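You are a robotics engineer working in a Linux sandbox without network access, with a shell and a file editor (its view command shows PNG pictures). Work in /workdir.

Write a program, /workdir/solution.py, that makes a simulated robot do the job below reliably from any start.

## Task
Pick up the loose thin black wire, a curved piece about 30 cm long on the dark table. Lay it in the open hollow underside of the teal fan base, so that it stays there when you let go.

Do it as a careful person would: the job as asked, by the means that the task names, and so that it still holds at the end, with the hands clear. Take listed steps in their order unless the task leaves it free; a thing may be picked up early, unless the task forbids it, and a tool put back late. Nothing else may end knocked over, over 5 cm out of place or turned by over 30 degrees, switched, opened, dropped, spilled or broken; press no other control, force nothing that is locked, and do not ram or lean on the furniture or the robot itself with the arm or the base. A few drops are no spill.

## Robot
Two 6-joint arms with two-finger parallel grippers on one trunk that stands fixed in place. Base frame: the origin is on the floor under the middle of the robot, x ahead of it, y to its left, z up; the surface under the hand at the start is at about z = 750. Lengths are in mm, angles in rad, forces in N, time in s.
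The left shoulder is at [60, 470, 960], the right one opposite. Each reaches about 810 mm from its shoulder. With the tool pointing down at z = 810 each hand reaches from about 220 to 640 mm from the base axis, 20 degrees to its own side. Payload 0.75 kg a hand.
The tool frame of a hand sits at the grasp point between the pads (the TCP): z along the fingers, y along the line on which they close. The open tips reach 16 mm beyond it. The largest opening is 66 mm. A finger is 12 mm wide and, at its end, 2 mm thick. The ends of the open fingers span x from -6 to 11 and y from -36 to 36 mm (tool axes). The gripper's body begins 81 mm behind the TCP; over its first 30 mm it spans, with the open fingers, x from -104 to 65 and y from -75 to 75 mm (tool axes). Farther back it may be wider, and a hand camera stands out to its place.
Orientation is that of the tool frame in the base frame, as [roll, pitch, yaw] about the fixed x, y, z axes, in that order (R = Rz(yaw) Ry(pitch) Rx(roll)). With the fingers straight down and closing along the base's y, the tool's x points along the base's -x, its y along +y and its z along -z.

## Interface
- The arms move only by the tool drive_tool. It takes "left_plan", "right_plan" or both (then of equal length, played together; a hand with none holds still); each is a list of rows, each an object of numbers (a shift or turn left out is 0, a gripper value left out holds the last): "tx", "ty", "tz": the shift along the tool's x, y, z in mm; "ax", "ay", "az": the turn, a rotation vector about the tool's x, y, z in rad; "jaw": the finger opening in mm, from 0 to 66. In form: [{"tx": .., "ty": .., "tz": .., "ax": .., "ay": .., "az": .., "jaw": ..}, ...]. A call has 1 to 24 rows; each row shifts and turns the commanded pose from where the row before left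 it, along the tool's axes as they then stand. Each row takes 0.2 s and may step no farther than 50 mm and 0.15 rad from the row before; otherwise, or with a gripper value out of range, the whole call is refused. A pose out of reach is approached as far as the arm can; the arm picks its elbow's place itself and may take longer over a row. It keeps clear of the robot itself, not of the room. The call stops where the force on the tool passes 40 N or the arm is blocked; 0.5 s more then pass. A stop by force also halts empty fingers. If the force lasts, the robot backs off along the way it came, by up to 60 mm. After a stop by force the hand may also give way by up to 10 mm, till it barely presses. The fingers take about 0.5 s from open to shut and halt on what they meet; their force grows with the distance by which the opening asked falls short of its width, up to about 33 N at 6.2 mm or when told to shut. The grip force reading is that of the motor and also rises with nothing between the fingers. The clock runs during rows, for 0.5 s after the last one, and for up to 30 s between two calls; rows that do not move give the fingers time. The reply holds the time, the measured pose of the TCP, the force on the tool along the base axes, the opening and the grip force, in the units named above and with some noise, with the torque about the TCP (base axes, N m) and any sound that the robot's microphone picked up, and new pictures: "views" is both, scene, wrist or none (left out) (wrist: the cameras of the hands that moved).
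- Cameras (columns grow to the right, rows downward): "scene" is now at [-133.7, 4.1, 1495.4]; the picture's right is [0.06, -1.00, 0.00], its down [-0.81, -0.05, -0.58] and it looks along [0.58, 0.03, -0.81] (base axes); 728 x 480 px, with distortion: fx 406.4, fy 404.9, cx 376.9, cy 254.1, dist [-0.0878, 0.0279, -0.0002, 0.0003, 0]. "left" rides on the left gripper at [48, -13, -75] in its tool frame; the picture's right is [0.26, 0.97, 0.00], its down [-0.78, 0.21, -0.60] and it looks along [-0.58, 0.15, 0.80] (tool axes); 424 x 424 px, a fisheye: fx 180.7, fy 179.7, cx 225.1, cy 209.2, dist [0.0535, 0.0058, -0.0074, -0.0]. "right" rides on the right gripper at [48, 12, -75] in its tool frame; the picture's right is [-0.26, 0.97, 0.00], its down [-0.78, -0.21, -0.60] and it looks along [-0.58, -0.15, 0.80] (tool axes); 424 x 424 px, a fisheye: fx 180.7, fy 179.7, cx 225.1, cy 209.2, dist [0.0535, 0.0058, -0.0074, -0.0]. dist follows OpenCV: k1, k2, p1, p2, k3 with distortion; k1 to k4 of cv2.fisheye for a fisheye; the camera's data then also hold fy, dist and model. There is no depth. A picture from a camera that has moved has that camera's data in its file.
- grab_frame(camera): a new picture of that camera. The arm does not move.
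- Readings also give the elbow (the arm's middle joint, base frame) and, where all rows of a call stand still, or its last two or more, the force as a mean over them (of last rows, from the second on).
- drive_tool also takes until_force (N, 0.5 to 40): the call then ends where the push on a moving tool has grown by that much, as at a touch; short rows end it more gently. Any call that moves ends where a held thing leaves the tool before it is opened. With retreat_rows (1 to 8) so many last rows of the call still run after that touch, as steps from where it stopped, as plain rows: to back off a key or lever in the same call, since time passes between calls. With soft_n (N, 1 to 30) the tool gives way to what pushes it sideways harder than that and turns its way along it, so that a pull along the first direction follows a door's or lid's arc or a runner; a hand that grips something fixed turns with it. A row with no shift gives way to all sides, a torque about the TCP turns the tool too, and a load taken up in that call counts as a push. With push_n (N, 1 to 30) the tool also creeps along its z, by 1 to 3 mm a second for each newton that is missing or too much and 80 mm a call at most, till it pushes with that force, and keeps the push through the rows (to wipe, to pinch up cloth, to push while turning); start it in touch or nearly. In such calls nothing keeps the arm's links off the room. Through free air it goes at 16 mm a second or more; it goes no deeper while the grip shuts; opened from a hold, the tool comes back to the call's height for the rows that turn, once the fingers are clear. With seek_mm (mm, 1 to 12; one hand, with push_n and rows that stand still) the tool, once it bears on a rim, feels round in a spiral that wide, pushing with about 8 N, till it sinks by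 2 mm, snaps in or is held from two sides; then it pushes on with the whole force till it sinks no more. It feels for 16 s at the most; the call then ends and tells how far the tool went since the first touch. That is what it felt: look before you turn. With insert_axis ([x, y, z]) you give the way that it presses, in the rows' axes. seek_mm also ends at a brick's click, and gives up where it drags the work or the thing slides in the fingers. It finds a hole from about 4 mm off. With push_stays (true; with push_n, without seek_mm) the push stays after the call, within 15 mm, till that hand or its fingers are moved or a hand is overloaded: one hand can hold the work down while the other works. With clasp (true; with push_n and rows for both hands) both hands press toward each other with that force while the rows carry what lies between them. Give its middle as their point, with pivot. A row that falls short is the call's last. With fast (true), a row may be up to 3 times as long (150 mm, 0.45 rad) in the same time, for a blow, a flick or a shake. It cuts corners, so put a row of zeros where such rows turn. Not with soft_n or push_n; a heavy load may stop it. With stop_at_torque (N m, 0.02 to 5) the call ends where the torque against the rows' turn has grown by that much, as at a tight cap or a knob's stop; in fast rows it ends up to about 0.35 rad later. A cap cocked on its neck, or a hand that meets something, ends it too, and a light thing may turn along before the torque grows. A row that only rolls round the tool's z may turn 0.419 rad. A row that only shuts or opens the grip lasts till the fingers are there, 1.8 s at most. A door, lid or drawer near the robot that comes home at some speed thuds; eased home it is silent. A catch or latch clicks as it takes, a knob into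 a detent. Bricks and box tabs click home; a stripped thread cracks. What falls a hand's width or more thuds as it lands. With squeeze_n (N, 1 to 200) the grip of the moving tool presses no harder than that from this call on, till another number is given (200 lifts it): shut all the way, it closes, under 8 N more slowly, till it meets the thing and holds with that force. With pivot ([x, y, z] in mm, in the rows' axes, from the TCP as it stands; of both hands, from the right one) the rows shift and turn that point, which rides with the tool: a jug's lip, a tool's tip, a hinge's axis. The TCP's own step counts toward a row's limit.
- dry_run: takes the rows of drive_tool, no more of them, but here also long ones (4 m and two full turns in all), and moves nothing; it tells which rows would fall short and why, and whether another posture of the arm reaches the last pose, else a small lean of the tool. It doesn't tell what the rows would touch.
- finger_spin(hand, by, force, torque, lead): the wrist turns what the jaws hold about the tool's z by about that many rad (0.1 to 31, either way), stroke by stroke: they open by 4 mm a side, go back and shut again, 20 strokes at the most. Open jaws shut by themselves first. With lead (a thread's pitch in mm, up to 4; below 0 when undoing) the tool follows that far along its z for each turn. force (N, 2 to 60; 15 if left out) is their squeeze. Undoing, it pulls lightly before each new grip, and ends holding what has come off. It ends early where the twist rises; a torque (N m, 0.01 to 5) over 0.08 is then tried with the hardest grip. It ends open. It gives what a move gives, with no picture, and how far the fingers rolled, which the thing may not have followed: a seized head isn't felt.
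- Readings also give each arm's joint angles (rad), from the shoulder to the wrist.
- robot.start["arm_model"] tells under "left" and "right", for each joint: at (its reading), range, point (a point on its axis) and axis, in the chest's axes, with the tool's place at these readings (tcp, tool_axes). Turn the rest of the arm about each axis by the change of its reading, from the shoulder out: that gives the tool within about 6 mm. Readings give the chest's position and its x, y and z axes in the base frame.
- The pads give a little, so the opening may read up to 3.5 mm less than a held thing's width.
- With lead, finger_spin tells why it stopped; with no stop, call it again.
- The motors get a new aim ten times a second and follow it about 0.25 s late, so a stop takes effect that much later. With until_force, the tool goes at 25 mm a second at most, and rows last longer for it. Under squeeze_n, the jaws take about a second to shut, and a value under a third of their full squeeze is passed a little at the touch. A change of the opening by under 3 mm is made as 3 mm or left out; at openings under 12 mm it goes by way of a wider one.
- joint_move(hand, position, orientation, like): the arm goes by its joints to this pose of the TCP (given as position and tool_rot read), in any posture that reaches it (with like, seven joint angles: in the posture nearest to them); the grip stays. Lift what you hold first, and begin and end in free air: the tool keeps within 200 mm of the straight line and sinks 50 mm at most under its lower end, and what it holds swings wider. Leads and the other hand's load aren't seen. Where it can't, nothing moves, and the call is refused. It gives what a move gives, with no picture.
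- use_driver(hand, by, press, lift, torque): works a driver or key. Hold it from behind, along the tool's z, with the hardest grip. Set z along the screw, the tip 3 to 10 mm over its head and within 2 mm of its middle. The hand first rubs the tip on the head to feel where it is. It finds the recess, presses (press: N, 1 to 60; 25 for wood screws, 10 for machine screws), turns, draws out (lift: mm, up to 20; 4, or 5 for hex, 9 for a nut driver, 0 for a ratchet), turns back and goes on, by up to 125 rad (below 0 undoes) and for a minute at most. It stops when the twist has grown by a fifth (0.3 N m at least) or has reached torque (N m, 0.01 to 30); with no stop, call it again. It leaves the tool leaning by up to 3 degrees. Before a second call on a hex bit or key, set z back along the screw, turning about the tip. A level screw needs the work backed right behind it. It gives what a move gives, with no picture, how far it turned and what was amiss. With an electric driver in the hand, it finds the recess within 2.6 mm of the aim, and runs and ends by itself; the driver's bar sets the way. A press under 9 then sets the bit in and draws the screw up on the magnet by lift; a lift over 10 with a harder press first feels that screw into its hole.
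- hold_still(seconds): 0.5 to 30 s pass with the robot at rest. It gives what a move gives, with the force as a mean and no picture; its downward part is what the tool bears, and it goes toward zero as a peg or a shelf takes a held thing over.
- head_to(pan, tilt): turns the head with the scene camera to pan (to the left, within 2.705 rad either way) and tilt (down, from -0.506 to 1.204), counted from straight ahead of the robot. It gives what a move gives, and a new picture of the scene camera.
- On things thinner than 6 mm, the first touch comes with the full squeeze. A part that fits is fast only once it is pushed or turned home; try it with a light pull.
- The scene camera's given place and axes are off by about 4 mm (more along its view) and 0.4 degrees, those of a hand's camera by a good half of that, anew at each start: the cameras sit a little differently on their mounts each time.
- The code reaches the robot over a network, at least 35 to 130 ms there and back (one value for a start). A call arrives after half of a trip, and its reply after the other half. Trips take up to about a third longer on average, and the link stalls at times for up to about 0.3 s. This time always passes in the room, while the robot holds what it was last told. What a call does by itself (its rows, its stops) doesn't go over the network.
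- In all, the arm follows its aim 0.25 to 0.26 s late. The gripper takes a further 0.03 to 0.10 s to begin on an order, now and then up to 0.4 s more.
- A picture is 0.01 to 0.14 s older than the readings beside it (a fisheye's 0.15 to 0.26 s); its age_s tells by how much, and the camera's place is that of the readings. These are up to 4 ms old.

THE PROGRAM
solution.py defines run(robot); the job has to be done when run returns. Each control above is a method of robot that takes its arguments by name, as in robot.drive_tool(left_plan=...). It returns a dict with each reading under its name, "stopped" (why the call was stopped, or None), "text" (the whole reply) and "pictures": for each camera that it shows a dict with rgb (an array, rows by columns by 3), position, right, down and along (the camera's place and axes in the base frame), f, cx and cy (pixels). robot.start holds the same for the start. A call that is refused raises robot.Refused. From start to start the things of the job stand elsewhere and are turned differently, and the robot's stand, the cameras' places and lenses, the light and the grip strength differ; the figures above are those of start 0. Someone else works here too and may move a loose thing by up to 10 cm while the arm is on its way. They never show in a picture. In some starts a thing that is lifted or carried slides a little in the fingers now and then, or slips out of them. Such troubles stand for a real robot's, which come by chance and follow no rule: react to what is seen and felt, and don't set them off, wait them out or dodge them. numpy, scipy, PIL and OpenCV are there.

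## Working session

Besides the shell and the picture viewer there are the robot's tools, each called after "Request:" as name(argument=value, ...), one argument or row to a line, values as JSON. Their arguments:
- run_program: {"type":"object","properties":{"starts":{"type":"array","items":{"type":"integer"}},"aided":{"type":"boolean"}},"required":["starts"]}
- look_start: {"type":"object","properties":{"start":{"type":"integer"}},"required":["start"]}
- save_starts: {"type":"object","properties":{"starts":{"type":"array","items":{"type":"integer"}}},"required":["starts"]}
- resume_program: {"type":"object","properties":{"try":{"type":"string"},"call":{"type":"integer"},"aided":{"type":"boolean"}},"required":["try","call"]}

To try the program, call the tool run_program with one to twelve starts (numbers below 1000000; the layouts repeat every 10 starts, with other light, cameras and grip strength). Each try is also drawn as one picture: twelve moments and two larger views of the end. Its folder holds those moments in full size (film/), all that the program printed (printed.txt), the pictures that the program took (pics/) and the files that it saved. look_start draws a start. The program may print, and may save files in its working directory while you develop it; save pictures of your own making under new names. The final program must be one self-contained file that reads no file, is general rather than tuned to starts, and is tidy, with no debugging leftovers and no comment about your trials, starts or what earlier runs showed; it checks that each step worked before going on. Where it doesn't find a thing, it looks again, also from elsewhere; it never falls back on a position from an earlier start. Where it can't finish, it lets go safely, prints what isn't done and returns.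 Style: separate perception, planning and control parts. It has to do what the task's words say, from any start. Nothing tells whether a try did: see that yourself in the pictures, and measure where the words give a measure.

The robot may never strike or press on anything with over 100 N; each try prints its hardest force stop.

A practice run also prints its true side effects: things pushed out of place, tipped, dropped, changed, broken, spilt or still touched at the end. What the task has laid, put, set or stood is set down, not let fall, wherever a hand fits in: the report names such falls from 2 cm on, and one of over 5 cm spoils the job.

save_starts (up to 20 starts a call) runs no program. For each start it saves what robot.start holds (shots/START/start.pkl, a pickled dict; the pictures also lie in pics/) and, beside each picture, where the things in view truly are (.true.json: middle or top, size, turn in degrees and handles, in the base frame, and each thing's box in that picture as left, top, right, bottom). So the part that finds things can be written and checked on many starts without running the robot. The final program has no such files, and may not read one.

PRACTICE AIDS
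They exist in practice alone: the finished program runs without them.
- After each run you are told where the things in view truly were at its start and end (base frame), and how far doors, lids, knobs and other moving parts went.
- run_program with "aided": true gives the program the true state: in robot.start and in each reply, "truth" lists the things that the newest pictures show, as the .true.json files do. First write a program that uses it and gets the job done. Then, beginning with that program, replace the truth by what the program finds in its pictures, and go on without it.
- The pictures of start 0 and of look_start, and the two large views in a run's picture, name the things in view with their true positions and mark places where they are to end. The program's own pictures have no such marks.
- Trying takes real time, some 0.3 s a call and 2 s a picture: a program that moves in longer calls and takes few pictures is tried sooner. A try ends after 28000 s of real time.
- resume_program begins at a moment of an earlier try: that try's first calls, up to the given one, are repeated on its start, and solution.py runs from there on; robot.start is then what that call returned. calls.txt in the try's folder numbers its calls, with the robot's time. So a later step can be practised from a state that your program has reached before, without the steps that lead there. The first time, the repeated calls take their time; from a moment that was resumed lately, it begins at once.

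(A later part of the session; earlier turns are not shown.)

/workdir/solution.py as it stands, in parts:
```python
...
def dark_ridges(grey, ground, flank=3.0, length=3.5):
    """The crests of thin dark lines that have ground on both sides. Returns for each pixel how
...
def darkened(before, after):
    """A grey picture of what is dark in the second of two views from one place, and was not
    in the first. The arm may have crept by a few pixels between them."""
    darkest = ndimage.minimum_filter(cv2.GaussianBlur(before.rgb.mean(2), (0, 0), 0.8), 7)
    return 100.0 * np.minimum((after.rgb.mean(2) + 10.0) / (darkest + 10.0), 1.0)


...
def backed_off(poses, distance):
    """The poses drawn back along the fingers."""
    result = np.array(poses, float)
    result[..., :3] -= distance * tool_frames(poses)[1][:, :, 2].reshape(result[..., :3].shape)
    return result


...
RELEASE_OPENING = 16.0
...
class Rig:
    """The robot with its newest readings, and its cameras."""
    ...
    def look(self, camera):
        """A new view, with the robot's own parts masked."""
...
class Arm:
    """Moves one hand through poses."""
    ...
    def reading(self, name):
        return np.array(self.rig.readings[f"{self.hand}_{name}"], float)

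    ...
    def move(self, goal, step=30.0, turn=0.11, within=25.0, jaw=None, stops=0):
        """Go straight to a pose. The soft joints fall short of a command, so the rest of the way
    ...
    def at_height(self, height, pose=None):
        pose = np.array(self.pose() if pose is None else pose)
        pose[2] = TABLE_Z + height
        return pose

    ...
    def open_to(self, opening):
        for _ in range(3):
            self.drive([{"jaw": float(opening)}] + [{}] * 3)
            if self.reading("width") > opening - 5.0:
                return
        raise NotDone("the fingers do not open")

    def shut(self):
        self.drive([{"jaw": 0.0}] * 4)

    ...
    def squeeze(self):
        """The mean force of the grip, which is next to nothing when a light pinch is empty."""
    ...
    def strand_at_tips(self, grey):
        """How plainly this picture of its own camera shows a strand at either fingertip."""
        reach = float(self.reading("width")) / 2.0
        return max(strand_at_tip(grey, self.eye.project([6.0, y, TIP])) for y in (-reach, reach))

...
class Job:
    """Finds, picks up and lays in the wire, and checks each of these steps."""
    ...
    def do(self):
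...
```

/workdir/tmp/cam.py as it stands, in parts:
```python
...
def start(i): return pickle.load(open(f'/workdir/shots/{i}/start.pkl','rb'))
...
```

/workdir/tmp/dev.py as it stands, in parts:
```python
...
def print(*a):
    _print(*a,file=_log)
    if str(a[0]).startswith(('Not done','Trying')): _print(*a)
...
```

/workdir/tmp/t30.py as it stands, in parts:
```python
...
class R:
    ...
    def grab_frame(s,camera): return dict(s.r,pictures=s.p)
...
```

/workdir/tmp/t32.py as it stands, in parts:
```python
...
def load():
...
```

```bash
cd /workdir; sed -n 1,50p runs/030_start100/log.txt | cut -c1-220
```

```text
  t=1.8 l n=6 [357.06, 494.23, 1065.2, -0.01, 0.0, 0.0] F=[2.2, 0.1, 7.2] w=66.0 g=0.0  
  t=5.4 r n=14 [358.5, -492.62, 1056.0, 0.0, -0.02, 0.0] F=[-11.9, 1.1, -9.4] w=66.0 g=0.0  
TRUE look 1 scene [250.0, 233.0, 751.0] local [-320, 43, 1] [[-273, 188, 1], [-273, 188, 1], [-345, -38, 1], [-266, -45, 1]] 2.0 base [562.0, 151.0, 785.0] -7.0
TRUE look 2 scene [250.0, 233.0, 751.0] local [-320, 43, 1] [[-273, 188, 1], [-273, 188, 1], [-345, -38, 1], [-266, -45, 1]] 2.0 base [562.0, 151.0, 785.0] -7.0
  t=20.1 l n=8 [306.82, 217.96, 1008.4, 0.0, -0.01, -0.5] F=[-9.8, 10.8, -6.6] w=66.0 g=0.0  
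  t=21.3 l n=3 [312.94, 206.36, 934.1, -0.01, 0.01, -0.49] F=[2.3, -1.3, 7.3] w=66.0 g=0.0  
TRUE look 3 left [250.0, 233.0, 751.0] local [-320, 43, 1] [[-273, 188, 1], [-273, 188, 1], [-345, -38, 1], [-266, -45, 1]] 2.0 base [562.0, 151.0, 785.0] -7.0
GRIP [ 2.3706e+02  2.4958e+02  7.5000e+02  1.2000e-01  1.6000e-01 -2.2200e+00] (np.float64(188.97823550642326), -1) {1: 25.0, -1: np.float64(0.0)}
  t=23.2 l n=3 [312.96, 206.58, 990.41, 0.02, -0.02, -0.49] F=[0.2, -0.5, -9.0] w=66.0 g=0.1  
  t=26.8 l n=14 [257.22, 271.26, 1017.04, 0.11, 0.18, -2.23] F=[10.9, -9.3, 3.7] w=33.9 g=0.1  
  t=28.4 l n=5 [256.84, 274.21, 908.32, 0.1, 0.18, -2.22] F=[1.7, -1.6, 8.1] w=33.9 g=0.0  
TRUE look 4 scene [250.0, 233.0, 751.0] local [-320, 43, 1] [[-273, 188, 1], [-273, 188, 1], [-345, -38, 1], [-266, -45, 1]] 2.0 base [562.0, 151.0, 785.0] -7.0
  t=30.5 l n=7 [244.62, 258.89, 806.42, 0.12, 0.16, -2.22] F=[3.9, -2.3, 7.1] w=33.9 g=0.0  
TRUE look 5 left [250.0, 233.0, 751.0] local [-320, 43, 1] [[-273, 188, 1], [-273, 188, 1], [-345, -38, 1], [-266, -45, 1]] 2.0 base [562.0, 151.0, 785.0] -7.0
  t=31.9 l n=3 [240.89, 250.6, 769.83, 0.13, 0.16, -2.22] F=[2.6, -0.8, 7.1] w=33.9 g=0.1  
TRUE look 6 left [250.0, 233.0, 751.0] local [-320, 43, 1] [[-273, 188, 1], [-273, 188, 1], [-345, -38, 1], [-266, -45, 1]] 2.0 base [562.0, 151.0, 785.0] -7.0
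  t=33.1 l n=2 [240.55, 248.75, 761.03, 0.12, 0.17, -2.22] F=[3.7, -2.3, 6.2] w=18.0 g=0.1  
  t=34.7 l n=8 [239.54, 248.08, 752.63, 0.12, 0.16, -2.22] F=[0.3, -1.7, -0.4] w=18.0 g=0.1 STOP stopped in row 5 (left hand): the force on the tool changed by as much as was asked; the commanded pose now lies on the row
  t=37.1 l n=4 [239.34, 249.2, 752.52, 0.12, 0.16, -2.22] F=[-0.4, 1.5, -1.0] w=2.1 g=0.1  
  t=38.5 l n=3 [239.1, 247.94, 752.94, 0.12, 0.17, -2.22] F=[-0.5, -1.3, 3.2] w=11.1 g=0.0  
  t=39.9 l n=4 [239.32, 248.02, 752.94, 0.12, 0.17, -2.22] F=[-2.3, -0.1, 0.3] w=2.1 g=0.1  
  t=41.3 l n=3 [239.52, 248.12, 752.94, 0.12, 0.17, -2.22] F=[-1.1, 0.6, 0.5] w=9.9 g=0.1  
  t=43.2 l n=4 [239.51, 248.12, 752.94, 0.12, 0.17, -2.22] F=[2.3, -0.8, 0.8] w=0.3 g=0.1  
  t=44.8 l n=5 [237.61, 255.95, 769.8, 0.13, 0.14, -2.22] F=[0.3, 0.4, -12.0] w=0.6 g=0.1  
  t=45.8 l n=2 [243.02, 248.48, 771.33, 0.11, 0.17, -2.22] F=[-8.2, 7.0, 5.9] w=0.6 g=0.1  
  t=46.8 l n=2 [242.0, 249.19, 762.63, 0.12, 0.16, -2.22] F=[-6.7, 7.8, 5.6] w=0.6 g=0.1  
  t=48.8 l n=4 [242.47, 249.42, 762.52, 0.12, 0.16, -2.22] F=[-1.0, 2.0, -1.4] w=34.5 g=0.0  
  t=50.2 l n=4 [240.38, 260.41, 798.04, 0.15, 0.14, -2.22] F=[-1.8, 0.6, -11.7] w=34.5 g=0.1  
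  t=51.0 l n=1 [246.73, 258.79, 809.01, 0.12, 0.16, -2.22] F=[-2.6, -0.1, -11.3] w=34.5 g=0.1  
TRUE look 7 left [251.0, 249.0, 770.0] local [-321, 59, 20] [[-268, 182, 1], [-287, 167, 4], [-321, -32, 1], [-272, -52, 8]] 57.0 base [562.0, 151.0, 785.0] -7.0
Trying again: the wire is not where it was seen.
  t=54.2 l n=12 [253.11, 270.76, 897.12, 0.12, 0.16, -2.22] F=[-0.4, -1.9, -9.7] w=34.5 g=0.0  
  t=55.6 l n=4 [254.58, 271.75, 1011.42, 0.12, 0.16, -2.22] F=[0.6, -1.2, -10.0] w=34.5 g=0.0  
  t=59.8 l n=18 [355.83, 492.46, 1063.11, -0.02, 0.03, -0.0] F=[-12.6, -1.0, -10.0] w=34.5 g=0.1  
TRUE look 8 scene [347.0, 473.0, 982.0] local [-253, 293, 232] [[-238, 288, 217], [-247, 335, 137], [-247, 335, 137], [-280, 286, 185]] 314.0 base [562.0, 151.0, 785.0] -7.0
TRUE look 9 scene [349.0, 476.0, 983.0] local [-251, 297, 233] [[-248, 341, 140], [-248, 341, 140], [-276, 289, 185], [-238, 291, 221]] 315.0 base [562.0, 151.0, 785.0] -7.0
TRUE look 10 scene [349.0, 476.0, 983.0] local [-251, 297, 233] [[-248, 340, 140], [-248, 340, 140], [-276, 289, 185], [-238, 291, 221]] 315.0 base [562.0, 151.0, 785.0] -7.0
TRUE look 11 scene [349.0, 476.0, 983.0] local [-251, 297, 233] [[-247, 340, 140], [-247, 340, 140], [-275, 290, 185], [-237, 291, 221]] 315.0 base [562.0, 151.0, 785.0] -7.0
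TRUE look 12 scene [349.0, 476.0, 983.0] local [-251, 297, 233] [[-247, 340, 140], [-247, 340, 140], [-275, 291, 185], [-237, 291, 221]] 315.0 base [562.0, 151.0, 785.0] -7.0
  t=82.7 l n=11 [308.12, 112.02, 1008.9, 0.01, -0.01, -0.96] F=[-9.7, 14.4, -7.8] w=66.0 g=0.0  
  t=83.9 l n=3 [308.95, 101.33, 932.5, -0.01, 0.0, -0.98] F=[2.0, -2.9, 5.9] w=66.0 g=0.1  
TRUE look 13 left [277.0, 87.0, 849.0] local [-275, -98, 99] [[-237, -80, 4], [-293, -80, 50], [-273, -112, 84], [-237, -80, 4]] 181.0 base [562.0, 151.0, 785.0] -7.0
  t=85.7 l n=3 [306.63, 104.45, 985.21, 0.02, -0.03, -0.98] F=[-0.3, 0.3, -8.9] w=66.0 g=0.1  
  t=87.5 l n=6 [285.66, 1.03, 1031.01, -0.02, 0.04, -1.68] F=[-12.4, 26.4, -12.9] w=66.0 g=0.1  
  t=89.0 l n=5 [281.71, -3.11, 896.1, -0.0, 0.01, -1.7] F=[2.9, -4.6, 6.2] w=66.0 g=0.0  
TRUE look 14 left [238.0, 4.0, 818.0] local [-304, -185, 68] [[-256, -184, 4], [-310, -164, 14], [-322, -203, 54], [-256, -184, 4]] 144.0 base [562.0, 151.0, 785.0] -7.0
  t=91.0 l n=4 [281.62, -2.51, 1005.7, 0.0, -0.01, -1.7] F=[-12.8, 27.1, -10.4] w=66.0 g=0.0  
  t=94.0 l n=12 [280.54, -8.73, 1010.2, -0.0, 0.0, -0.2] F=[-12.3, 27.8, -12.5] w=66.0 g=0.0  
  t=95.5 l n=5 [278.39, -9.01, 884.3, 0.01, -0.01, -0.19] F=[6.5, -16.4, 3.2] w=66.0 g=0.0  
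TRUE look 15 left [269.0, -57.0, 809.0] local [-265, -242, 59] [[-249, -262, 45], [-269, -191, 8], [-269, -191, 8], [-285, -251, 4]] 132.0 base [562.0, 151.0, 785.0] -7.0
```

```bash
cd /workdir; cat src/[a-g]_*.py > solution.py; cat >> solution.py <<'EOF'


def run(robot):
    print(list(robot.start.keys()), list(robot.start.get('pictures', {}).keys()))
    import pickle
    st = pickle.load(open('/workdir/shots/0/start.pkl','rb')) if False else None
    rig = Rig.__new__(Rig); rig.robot = robot; rig.readings = dict(robot.start)
    pics = {c: robot.grab_frame(camera=c)["pictures"][c] for c in ("left", "right", "scene")}
    rig.readings["pictures"] = pics
    rig.arms = {hand: Arm(rig, hand) for hand in ("left", "right")}
    arm = rig.arms["left"]
    pose = np.array([239.5, 248.0, 750.0, 0.12, 0.16, -2.22])
    arm.open_to(RELEASE_OPENING)
    arm.move(backed_off(pose, 60.0), step=15.0, within=6.0)
    before = rig.look("left")
    arm.open_to(50.0)
    after = rig.look("left")
    print("score", arm.strand_at_tips(darkened(before, after)))
    arm.shut()
    print(arm.reading("width"), arm.reading("grip_force"), arm.squeeze(), arm.strand_at_tips(rig.look("left").rgb.mean(2)))
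    arm.move(arm.at_height(330.0), step=25.0)
    rig.look("scene")
EOF
python3 -m py_compile solution.py
```

```text
(no output)
```

Request:
resume_program(
  try="030_start100",
  call=29,
  aided=true,
)

```text
start 100: the program ran to its end; ended at 61 s after 16 calls; force stops 0; side effects: black wire is still touched; picture: runs/033_start100/film.png
truly, at the start (base frame, mm): black wire middle [250.0, 233.0, 751.0]; fan base middle [562.0, 151.0, 785.0], turned -7.0 degrees
truly, at the end (base frame, mm): black wire middle [253.0, 265.0, 995.0]; fan base middle [562.0, 151.0, 785.0], turned -7.0 degrees; yellow screwdriver middle [574.0, -418.0, 758.0], turned -51.0 degrees; capacitor middle [619.0, -442.0, 761.0], turned -14.0 degrees
['stopped', 'text', 'time_s', 'left_position', 'left_tool_rot', 'left_ft_force', 'left_ft_torque', 'left_width', 'left_grip_force', 'left_joint angles', 'left_elbow', 'right_position', 'right_tool_rot', 'right_ft_force', 'right_ft_torque', 'right_width', 'right_grip_force', 'right_joint angles', 'right_elbow', "left joints allow a turn about the tool's z of", 'chest position', 'chest axes', 'head pan, tilt', 'truth', 'pictures', 'arm_model'] []
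score 0.006956610414716933
0.0 25.4 25.933333333333334 0.19170415525635084
```

```bash
cd /workdir; ls runs/033_start100 runs/033_start100/pics; cat runs/033_start100/calls.txt | tail -20; cat tmp/mont.py
```

```text
runs/033_start100:
calls.txt
film
film.png
pics
printed.txt
solution.py

runs/033_start100/pics:
038_left.json
038_left.png
039_right.json
039_right.png
040_scene.json
040_scene.png
044_left.json
044_left.png
047_left.json
047_left.png
052_left.json
052_left.png
055_scene.json
055_scene.png
26 43.2 s drive_tool
27 44.8 s drive_tool
28 45.8 s drive_tool
29 46.8 s drive_tool
30 46.9 s grab_frame
31 47.0 s grab_frame
32 47.0 s grab_frame
33 49.5 s drive_tool
34 50.9 s drive_tool
35 51.8 s drive_tool
36 51.9 s grab_frame
37 53.5 s drive_tool
38 53.6 s grab_frame
39 55.5 s drive_tool
40 56.3 s drive_tool
41 57.1 s drive_tool
42 58.0 s drive_tool
43 58.1 s grab_frame
44 60.9 s drive_tool
45 61.0 s grab_frame
import sys,cv2,numpy as np
# usage: mont.py out cols scale files...  (file[:x0,y0,x1,y1])
out,cols,sc=sys.argv[1],int(sys.argv[2]),float(sys.argv[3])
ims=[]
for f in sys.argv[4:]:
    p,_,b=f.partition(':');im=cv2.imread(p)
    if b: x0,y0,x1,y1=map(int,b.split(','));im=im[y0:y1,x0:x1]
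    im=(255*(im/255.)**0.7).astype(np.uint8)
    im=cv2.resize(im,None,fx=sc,fy=sc,interpolation=cv2.INTER_CUBIC if sc>1 else cv2.INTER_AREA)
    cv2.putText(im,p.split('/')[-1][:-4],(3,14),0,0.5,(0,255,255),1);ims.append(im)
h=max(i.shape[0] for i in ims);w=max(i.shape[1] for i in ims)
rows=-(-len(ims)//cols);M=np.zeros((rows*h,cols*w,3),np.uint8)
for k,i in enumerate(ims): M[k//cols*h:k//cols*h+i.shape[0],k%cols*w:k%cols*w+i.shape[1]]=i
cv2.imwrite(out,M)
```

```bash
cd /workdir; P=runs/033_start100/pics; python3 tmp/mont.py tmp/m.png 2 2.2 $P/038_left.png:90,90,370,330 $P/044_left.png:90,90,370,330 $P/047_left.png:90,90,370,330 $P/052_left.png:90,90,370,330
```

```text
(no output)
```

View /workdir/tmp/m.png

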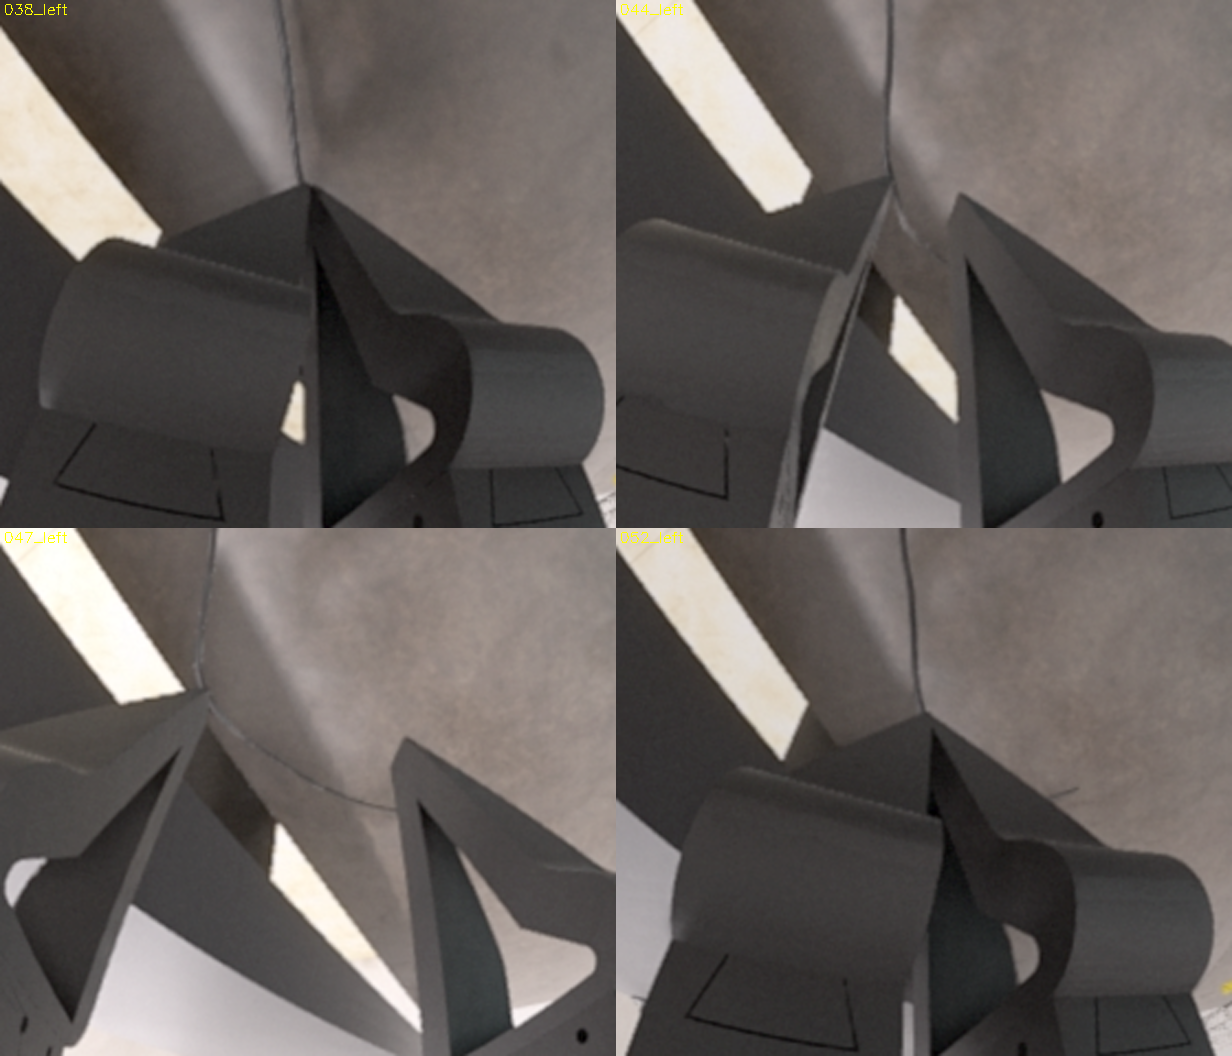

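```bash
cd /workdir; cat src/[a-g]_*.py > solution.py; cat >> solution.py <<'EOF'


_lift = Job.lift_off
def _scores(self, pose):
    arm = self.arm
    out = []
    for d in (70.0, 110.0, 150.0):
        arm.move(backed_off(pose, d), step=15.0)
        out.append(round(arm.strand_at_tips(self.rig.look(arm.hand).rgb.mean(2)), 3))
    return out
_n = [0]
def lift_off(self, pose):
    if _n[0] == 0:
        _n[0] = 1
        self.arm.move(backed_off(pose, 60.0), step=15.0)
        self.arm.shut()
        print("EMPTY above wire", _scores(self, pose))
        return False
    ok = _lift(self, pose)
    if ok:
        print("HELD", _scores(self, pose))
        raise SystemExit
    return ok
Job.lift_off = lift_off
def run(robot):
    try:
        Job(robot).do()
    except SystemExit:
        pass
EOF
python3 -m py_compile solution.py
```

```text
(no output)
```

Request:
run_program(
  starts=[100,101,102,103,104,105,106,107,108,109],
  aided=true,
)

```text
start 100: the program ran to its end; ended at 59 s after 45 calls; force stops 0; side effects: black wire is still touched; picture: runs/034_start100/film.png
truly, at the start (base frame, mm): black wire middle [250.0, 233.0, 751.0]; fan base middle [562.0, 151.0, 785.0], turned -7.0 degrees
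truly, at the end (base frame, mm): black wire middle [261.0, 267.0, 819.0]; fan base middle [562.0, 151.0, 785.0], turned -7.0 degrees; yellow screwdriver middle [574.0, -418.0, 758.0], turned -51.0 degrees; pliers middle [321.0, 642.0, 758.0], turned 0.0 degrees; capacitor middle [619.0, -442.0, 761.0], turned -14.0 degrees; insulating tape middle [490.0, 610.0, 759.0], turned -90.0 degrees
EMPTY above wire [np.float64(0.106), np.float64(0.084), np.float64(0.1)]
HELD [np.float64(0.2), np.float64(0.2), np.float64(0.2)]

start 101: the program ran to its end; ended at 60 s after 46 calls; force stops 0; side effects: black wire is still touched; picture: runs/034_start101/film.png
truly, at the start (base frame, mm): black wire middle [300.0, 183.0, 751.0]; fan base middle [535.0, 103.0, 785.0], turned 172.0 degrees; speed switch middle [449.0, 119.0, 789.0], turned 172.0 degrees
truly, at the end (base frame, mm): black wire middle [280.0, 182.0, 830.0]; fan base middle [535.0, 103.0, 785.0], turned 172.0 degrees; speed switch middle [449.0, 119.0, 789.0], turned 172.0 degrees; yellow screwdriver middle [624.0, -468.0, 758.0], turned -51.0 degrees; capacitor middle [669.0, -492.0, 761.0], turned -14.0 degrees; pliers middle [371.0, 592.0, 758.0], turned 0.0 degrees
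EMPTY above wire [np.float64(0.182), np.float64(0.114), np.float64(0.117)]
HELD [np.float64(0.2), np.float64(0.2), np.float64(0.2)]

start 102: the program ran to its end; ended at 55 s after 43 calls; force stops 0; side effects: black wire is still touched; picture: runs/034_start102/film.png
truly, at the start (base frame, mm): black wire middle [300.0, 233.0, 751.0]; fan base middle [474.0, 188.0, 785.0], turned -176.0 degrees; yellow screwdriver middle [624.0, -418.0, 758.0], turned -51.0 degrees; capacitor middle [669.0, -442.0, 761.0], turned -14.0 degrees; speed switch middle [387.0, 186.0, 789.0], turned -176.0 degrees
truly, at the end (base frame, mm): black wire middle [275.0, 232.0, 834.0]; fan base middle [474.0, 188.0, 785.0], turned -176.0 degrees; speed switch middle [387.0, 186.0, 789.0], turned -176.0 degrees; yellow screwdriver middle [624.0, -418.0, 758.0], turned -51.0 degrees; capacitor middle [669.0, -442.0, 761.0], turned -14.0 degrees
EMPTY above wire [np.float64(0.141), np.float64(0.16), np.float64(0.116)]
HELD [np.float64(0.2), np.float64(0.2), np.float64(0.2)]

start 103: the program ran to its end; ended at 72 s after 54 calls; force stops 0; side effects: black wire is still touched; picture: runs/034_start103/film.png
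truly, at the start (base frame, mm): black wire middle [300.0, 183.0, 751.0]; fan base middle [547.0, 141.0, 785.0], turned -176.0 degrees; speed switch middle [460.0, 138.0, 789.0], turned -176.0 degrees
truly, at the end (base frame, mm): black wire middle [281.0, 183.0, 833.0]; fan base middle [547.0, 141.0, 785.0], turned -176.0 degrees; speed switch middle [460.0, 138.0, 789.0], turned -176.0 degrees; yellow screwdriver middle [624.0, -468.0, 758.0], turned -51.0 degrees; capacitor middle [669.0, -492.0, 761.0], turned -14.0 degrees; pliers middle [371.0, 592.0, 758.0], turned 0.0 degrees
EMPTY above wire [np.float64(0.154), np.float64(0.129), np.float64(0.104)]
HELD [np.float64(0.2), np.float64(0.2), np.float64(0.2)]

start 104: the program ran to its end; ended at 62 s after 48 calls; force stops 0; side effects: black wire is still touched; picture: runs/034_start104/film.png
truly, at the start (base frame, mm): black wire middle [250.0, 233.0, 751.0]; fan base middle [544.0, 145.0, 785.0], turned -11.0 degrees; front cover middle [628.0, -94.0, 765.0], turned -74.0 degrees
truly, at the end (base frame, mm): black wire middle [263.0, 271.0, 822.0]; fan base middle [544.0, 145.0, 785.0], turned -11.0 degrees; yellow screwdriver middle [574.0, -418.0, 758.0], turned -51.0 degrees; pliers middle [321.0, 642.0, 758.0], turned 0.0 degrees; capacitor middle [619.0, -442.0, 761.0], turned -14.0 degrees; insulating tape middle [490.0, 610.0, 759.0], turned -90.0 degrees
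EMPTY above wire [np.float64(0.1), np.float64(0.077), np.float64(0.059)]
HELD [np.float64(0.2), np.float64(0.195), np.float64(0.183)]

start 105: the program ran to its end; ended at 56 s after 48 calls; force stops 0; side effects: black wire is still touched; picture: runs/034_start105/film.png
truly, at the start (base frame, mm): black wire middle [250.0, 233.0, 751.0]; fan base middle [481.0, 188.0, 785.0], turned 166.0 degrees; speed switch middle [397.0, 212.0, 789.0], turned 166.0 degrees; pliers middle [321.0, 642.0, 758.0], turned 0.0 degrees; insulating tape middle [490.0, 610.0, 759.0], turned -90.0 degrees; front cover middle [628.0, -94.0, 765.0], turned -74.0 degrees
truly, at the end (base frame, mm): black wire middle [256.0, 254.0, 827.0]; fan base middle [481.0, 188.0, 785.0], turned 166.0 degrees; speed switch middle [397.0, 212.0, 789.0], turned 166.0 degrees; switch screw middle [385.0, 165.0, 783.0], turned 166.0 degrees; yellow screwdriver middle [574.0, -418.0, 758.0], turned -51.0 degrees; pliers middle [321.0, 642.0, 758.0], turned 0.0 degrees; capacitor middle [619.0, -442.0, 761.0], turned -14.0 degrees; insulating tape middle [490.0, 610.0, 759.0], turned -90.0 degrees
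EMPTY above wire [np.float64(0.129), np.float64(0.15), np.float64(0.15)]
HELD [np.float64(0.12), np.float64(0.139), np.float64(0.184)]

start 106: the program ran to its end; ended at 148 s after 111 calls; force stops 0; side effects: black wire is still touched; picture: runs/034_start106/film.png
truly, at the start (base frame, mm): black wire middle [250.0, 183.0, 751.0]; fan base middle [476.0, 138.0, 785.0], turned -7.0 degrees; yellow screwdriver middle [574.0, -468.0, 758.0], turned -51.0 degrees; capacitor middle [619.0, -492.0, 761.0], turned -14.0 degrees; capacitor lead middle [678.0, -486.0, 755.0]; capacitor lead middle [679.0, -504.0, 755.0]; white motor lead middle [700.0, -384.0, 762.0]; yellow motor lead middle [698.0, -383.0, 758.0]; swing knob middle [616.0, -235.0, 758.0], turned -95.0 degrees; pliers middle [321.0, 592.0, 758.0], turned 0.0 degrees; guard nut middle [703.0, -575.0, 757.0], turned -90.0 degrees; insulating tape middle [490.0, 560.0, 759.0], turned -90.0 degrees; crank wheel middle [729.0, -312.0, 785.0], turned to 0.0 degrees (shut 0.0, open 360.0); motor shaft middle [770.0, -464.0, 789.0], turned to -0.1 degrees (shut 0.0, open 360.0)
truly, at the end (base frame, mm): black wire middle [239.0, 204.0, 829.0]; fan base middle [476.0, 138.0, 785.0], turned -7.0 degrees; yellow screwdriver middle [574.0, -468.0, 758.0], turned -51.0 degrees; off key middle [552.0, 153.0, 770.0], slid to -0.0 (shut 0.0, open 6.0); low key middle [550.0, 135.0, 770.0], slid to -0.0 (shut 0.0, open 6.0); capacitor middle [619.0, -492.0, 761.0], turned -14.0 degrees; high key middle [545.0, 98.0, 770.0], slid to -0.0 (shut 0.0, open 6.0); pliers middle [321.0, 592.0, 758.0], turned 0.0 degrees; white motor lead middle [700.0, -384.0, 762.0]; yellow motor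 lead middle [698.0, -383.0, 758.0]; swing knob middle [616.0, -235.0, 758.0], turned -95.0 degrees; blue motor lead middle [700.0, -389.0, 754.0]; guard nut middle [703.0, -575.0, 757.0], turned -90.0 degrees; crank wheel middle [729.0, -312.0, 785.0], turned to 0.0 degrees (shut 0.0, open 360.0); motor shaft middle [770.0, -464.0, 789.0], turned to -0.1 degrees (shut 0.0, open 360.0)
truly, parts that move: crank wheel turns from 0 (shut) to 360 (open) degrees: 0 at the start, 0 to 0 on the way, 0 at the end; motor shaft turns from 0 (shut) to 360 (open) degrees: -0.1 at the start, -0.1 to -0.1 on the way, -0.1 at the end; high key slides from 0 (shut) to 6 (open) mm: -0 at the start, -0 to -0 on the way, -0 at the end; off key slides from 0 (shut) to 6 (open) mm: -0 at the start, -0 to -0 on the way, -0 at the end; low key slides from 0 (shut) to 6 (open) mm: -0 at the start, -0 to -0 on the way, -0 at the end
EMPTY above wire [np.float64(0.076), np.float64(0.055), np.float64(0.053)]
HELD [np.float64(0.2), np.float64(0.173), np.float64(0.142)]

start 107: the program ran to its end; ended at 73 s after 61 calls; force stops 0; side effects: black wire is still touched; picture: runs/034_start107/film.png
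truly, at the start (base frame, mm): black wire middle [250.0, 183.0, 751.0]; fan base middle [428.0, 46.0, 785.0], turned 83.0 degrees; speed switch middle [442.0, 132.0, 789.0], turned 83.0 degrees
truly, at the end (base frame, mm): black wire middle [269.0, 238.0, 820.0]; fan base middle [428.0, 46.0, 785.0], turned 83.0 degrees; off key middle [413.0, 122.0, 770.0], slid to -0.0 (shut 0.0, open 6.0); speed switch middle [442.0, 132.0, 789.0], turned 83.0 degrees; pliers middle [321.0, 592.0, 758.0], turned 0.0 degrees; yellow screwdriver middle [574.0, -468.0, 758.0], turned -51.0 degrees; insulating tape middle [490.0, 560.0, 759.0], turned -90.0 degrees; capacitor middle [619.0, -492.0, 761.0], turned -14.0 degrees
truly, parts that move: off key slides from 0 (shut) to 6 (open) mm: -0 at the start, -0 to -0 on the way, -0 at the end
EMPTY above wire [np.float64(0.106), np.float64(0.074), np.float64(0.078)]
HELD [np.float64(0.2), np.float64(0.2), np.float64(0.2)]

start 108: the program ran to its end; ended at 82 s after 67 calls; force stops 0; side effects: black wire is still touched; picture: runs/034_start108/film.png
truly, at the start (base frame, mm): black wire middle [250.0, 283.0, 751.0]; fan base middle [473.0, 180.0, 785.0], turned -89.0 degrees; yellow screwdriver middle [574.0, -368.0, 758.0], turned -51.0 degrees; capacitor middle [619.0, -392.0, 761.0], turned -14.0 degrees; guard nut middle [703.0, -475.0, 757.0], turned -90.0 degrees; rear guard middle [704.0, -637.0, 815.0], turned -90.0 degrees; bottom plate middle [721.0, -592.0, 798.0], turned -83.0 degrees; front guard middle [704.0, -637.0, 786.0], turned -90.0 degrees
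truly, at the end (base frame, mm): black wire middle [239.0, 298.0, 829.0]; fan base middle [473.0, 180.0, 785.0], turned -89.0 degrees; high key middle [443.0, 105.0, 770.0], slid to -0.0 (shut 0.0, open 6.0); yellow screwdriver middle [574.0, -368.0, 758.0], turned -51.0 degrees; medium key middle [461.0, 106.0, 770.0], slid to -0.0 (shut 0.0, open 6.0); speed switch middle [471.0, 93.0, 789.0], turned -89.0 degrees; capacitor middle [619.0, -392.0, 761.0], turned -14.0 degrees; pliers middle [321.0, 692.0, 758.0], turned 0.0 degrees; guard nut middle [703.0, -475.0, 757.0], turned -90.0 degrees; rear guard middle [704.0, -637.0, 815.0], turned -90.0 degrees; bottom plate middle [721.0, -592.0, 798.0], turned -83.0 degrees; front guard middle [704.0, -637.0, 786.0], turned -90.0 degrees
truly, parts that move: high key slides from 0 (shut) to 6 (open) mm: -0 at the start, -0 to -0 on the way, -0 at the end; medium key slides from 0 (shut) to 6 (open) mm: -0 at the start, -0 to -0 on the way, -0 at the end
EMPTY above wire [np.float64(0.163), np.float64(0.135), np.float64(0.143)]
HELD [np.float64(0.089), np.float64(0.076), np.float64(0.055)]

start 109: the program ran to its end; ended at 60 s after 44 calls; force stops 0; side effects: black wire is still touched; picture: runs/034_start109/film.png
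truly, at the start (base frame, mm): black wire middle [250.0, 283.0, 751.0]; fan base middle [516.0, 193.0, 785.0], turned 3.0 degrees; yellow screwdriver middle [574.0, -368.0, 758.0], turned -51.0 degrees; capacitor middle [619.0, -392.0, 761.0], turned -14.0 degrees; capacitor lead middle [679.0, -404.0, 755.0]; capacitor lead middle [678.0, -386.0, 755.0]; guard nut middle [703.0, -475.0, 757.0], turned -90.0 degrees; rear guard middle [704.0, -637.0, 815.0], turned -90.0 degrees; bottom plate middle [721.0, -592.0, 798.0], turned -83.0 degrees; front guard middle [704.0, -637.0, 786.0], turned -90.0 degrees
truly, at the end (base frame, mm): black wire middle [250.0, 305.0, 829.0]; fan base middle [516.0, 193.0, 785.0], turned 3.0 degrees; yellow screwdriver middle [574.0, -368.0, 758.0], turned -51.0 degrees; capacitor middle [619.0, -392.0, 761.0], turned -14.0 degrees; off key middle [589.0, 220.0, 770.0], slid to -0.0 (shut 0.0, open 6.0); low key middle [590.0, 202.0, 770.0], slid to -0.0 (shut 0.0, open 6.0); medium key middle [590.0, 184.0, 770.0], slid to -0.0 (shut 0.0, open 6.0); high key middle [591.0, 165.0, 770.0], slid to -0.0 (shut 0.0, open 6.0); pliers middle [321.0, 692.0, 758.0], turned 0.0 degrees; guard nut middle [703.0, -475.0, 757.0], turned -90.0 degrees; rear guard middle [704.0, -637.0, 815.0], turned -90.0 degrees; bottom plate middle [721.0, -592.0, 798.0], turned -83.0 degrees; front guard middle [704.0, -637.0, 786.0], turned -90.0 degrees; insulating tape middle [490.0, 660.0, 759.0], turned -90.0 degrees; white motor lead middle [700.0, -284.0, 762.0]
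truly, parts that move: high key slides from 0 (shut) to 6 (open) mm: -0 at the start, -0 to -0 on the way, -0 at the end; off key slides from 0 (shut) to 6 (open) mm: -0 at the start, -0 to -0 on the way, -0 at the end; low key slides from 0 (shut) to 6 (open) mm: -0 at the start, -0 to -0 on the way, -0 at the end; medium key slides from 0 (shut) to 6 (open) mm: -0 at the start, -0 to -0 on the way, -0 at the end
EMPTY above wire [np.float64(0.133), np.float64(0.092), np.float64(0.116)]
HELD [np.float64(0.2), np.float64(0.2), np.float64(0.192)]
```

```bash
cd /workdir; for s in 108 105 106; do ls runs/034_start$s/pics/*_left.png | tail -3; done > tmp/l.txt; python3 tmp/mont.py tmp/m.png 3 2.0 $(sed 's/$/:130,80,330,230/' tmp/l.txt); cat runs/034_start106/printed.txt; ls runs/034_start106/pics/*.png | wc -l
```

```text
EMPTY above wire [np.float64(0.076), np.float64(0.055), np.float64(0.053)]
HELD [np.float64(0.2), np.float64(0.173), np.float64(0.142)]
29
```

View /workdir/tmp/m.png

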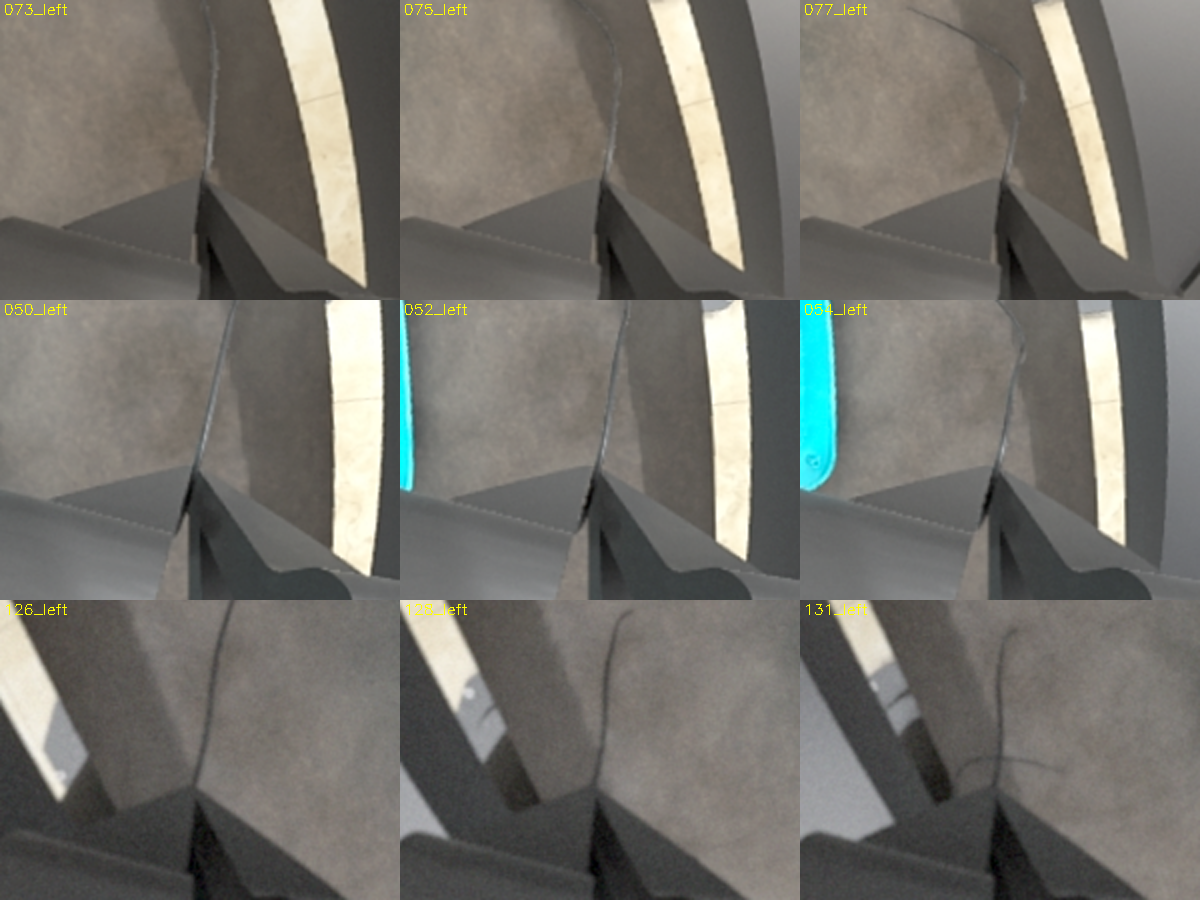

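```bash
cd /workdir; export OMP_NUM_THREADS=1 OPENBLAS_NUM_THREADS=1; cat > tmp/t40.py <<'EOF'
import sys,glob,json,cv2,numpy as np
sys.path.insert(0,'/workdir')
from solution import *
def both(grey,pixel,bright=True):
    half=56
    column,row=np.round(pixel).astype(int)
    grey=grey[row-half:row+half,column-half:column+half]
    ims=[grey]+([1e4/(grey+5)-5] if bright else [])
    ridges=np.max([dark_ridges(g,np.ones_like(g),f)[0] for f in (3.,5.) for g in ims],0)
    rows=ndimage.maximum_filter1d(np.minimum(ridges,0.2),2,axis=1)[half-8:half-44:-1]
    best=np.where(np.abs(np.arange(2*half)-half)<14,0.,-np.inf)
    for line in rows: best=ndimage.maximum_filter1d(best,3)+line
    return best.max()/len(rows)
def load(f):
    j=json.load(open(f[:-4]+'.json'));j['rgb']=cv2.imread(f)[...,::-1]
    return j
for s in range(100,110):
    fs=sorted(glob.glob(f'runs/034_start{s}/pics/*_left.png'))
    out=[]
    for f in fs:
        j=load(f)
        g=j['rgb'].astype(np.float32).mean(2)
        px=np.array([j['cx']+9,j['cy']-39])
        out.append(f"{both(g,px,False):.2f}/{both(g,px):.2f}")
    print(s,' '.join(out[:8]),'|',' '.join(out[-3:]))
EOF
cat runs/034_start108/pics/077_left.json | head -c 900; echo; python3 tmp/t40.py
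```

```text
{"position": [224.9, 264.4, 991.0], "right": [-0.914, 0.4058, 0.0023], "down": [0.3271, 0.7334, 0.596], "along": [0.2402, 0.5455, -0.803], "f": 180.7, "cx": 225.1, "cy": 209.2, "fy": 179.7, "dist": [0.0535, 0.0058, -0.0074, -0.0], "model": "fisheye", "age_s": 0.196}
100 0.02/0.03 0.03/0.03 0.13/0.13 0.14/0.14 0.11/0.11 0.08/0.08 0.09/0.10 0.11/0.11 | 0.20/0.20 0.20/0.20 0.20/0.20
101 0.05/0.05 0.04/0.04 0.18/0.18 0.16/0.16 0.19/0.19 0.12/0.13 0.12/0.12 0.19/0.19 | 0.20/0.20 0.20/0.20 0.20/0.20
102 0.06/0.07 0.13/0.14 0.16/0.16 0.20/0.20 0.15/0.15 0.16/0.16 0.12/0.12 0.16/0.16 | 0.20/0.20 0.20/0.20 0.20/0.20
103 0.05/0.05 0.02/0.04 0.17/0.17 0.16/0.16 0.16/0.16 0.13/0.13 0.11/0.11 0.17/0.17 | 0.20/0.20 0.20/0.20 0.20/0.20
104 0.02/0.03 0.04/0.04 0.14/0.14 0.18/0.18 0.11/0.11 0.07/0.07 0.06/0.06 0.12/0.12 | 0.20/0.20 0.19/0.19 0.18/0.18
105 0.02/0.03 0.03/0.03 0.12/0.12 0.16/0.16 0.14/0.14 0.14/0.14 0.14/0.14 0.16/0.16 | 0.10/0.19 0.13/0.13 0.18/0.18
106 0.04/0.04 0.03/0.03 0.07/0.07 0.07/0.07 0.10/0.10 0.06/0.06 0.08/0.08 0.05/0.05 | 0.20/0.20 0.18/0.18 0.14/0.14
107 0.02/0.03 0.07/0.08 0.08/0.08 0.13/0.13 0.12/0.12 0.08/0.08 0.08/0.08 0.10/0.10 | 0.20/0.20 0.20/0.20 0.20/0.20
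108 0.03/0.03 0.03/0.03 0.12/0.12 0.11/0.11 0.14/0.14 0.13/0.13 0.13/0.13 0.13/0.13 | 0.09/0.16 0.07/0.11 0.04/0.07
109 0.03/0.03 0.03/0.03 0.15/0.15 0.15/0.15 0.13/0.13 0.09/0.09 0.10/0.11 0.16/0.16 | 0.20/0.20 0.20/0.20 0.20/0.20
```

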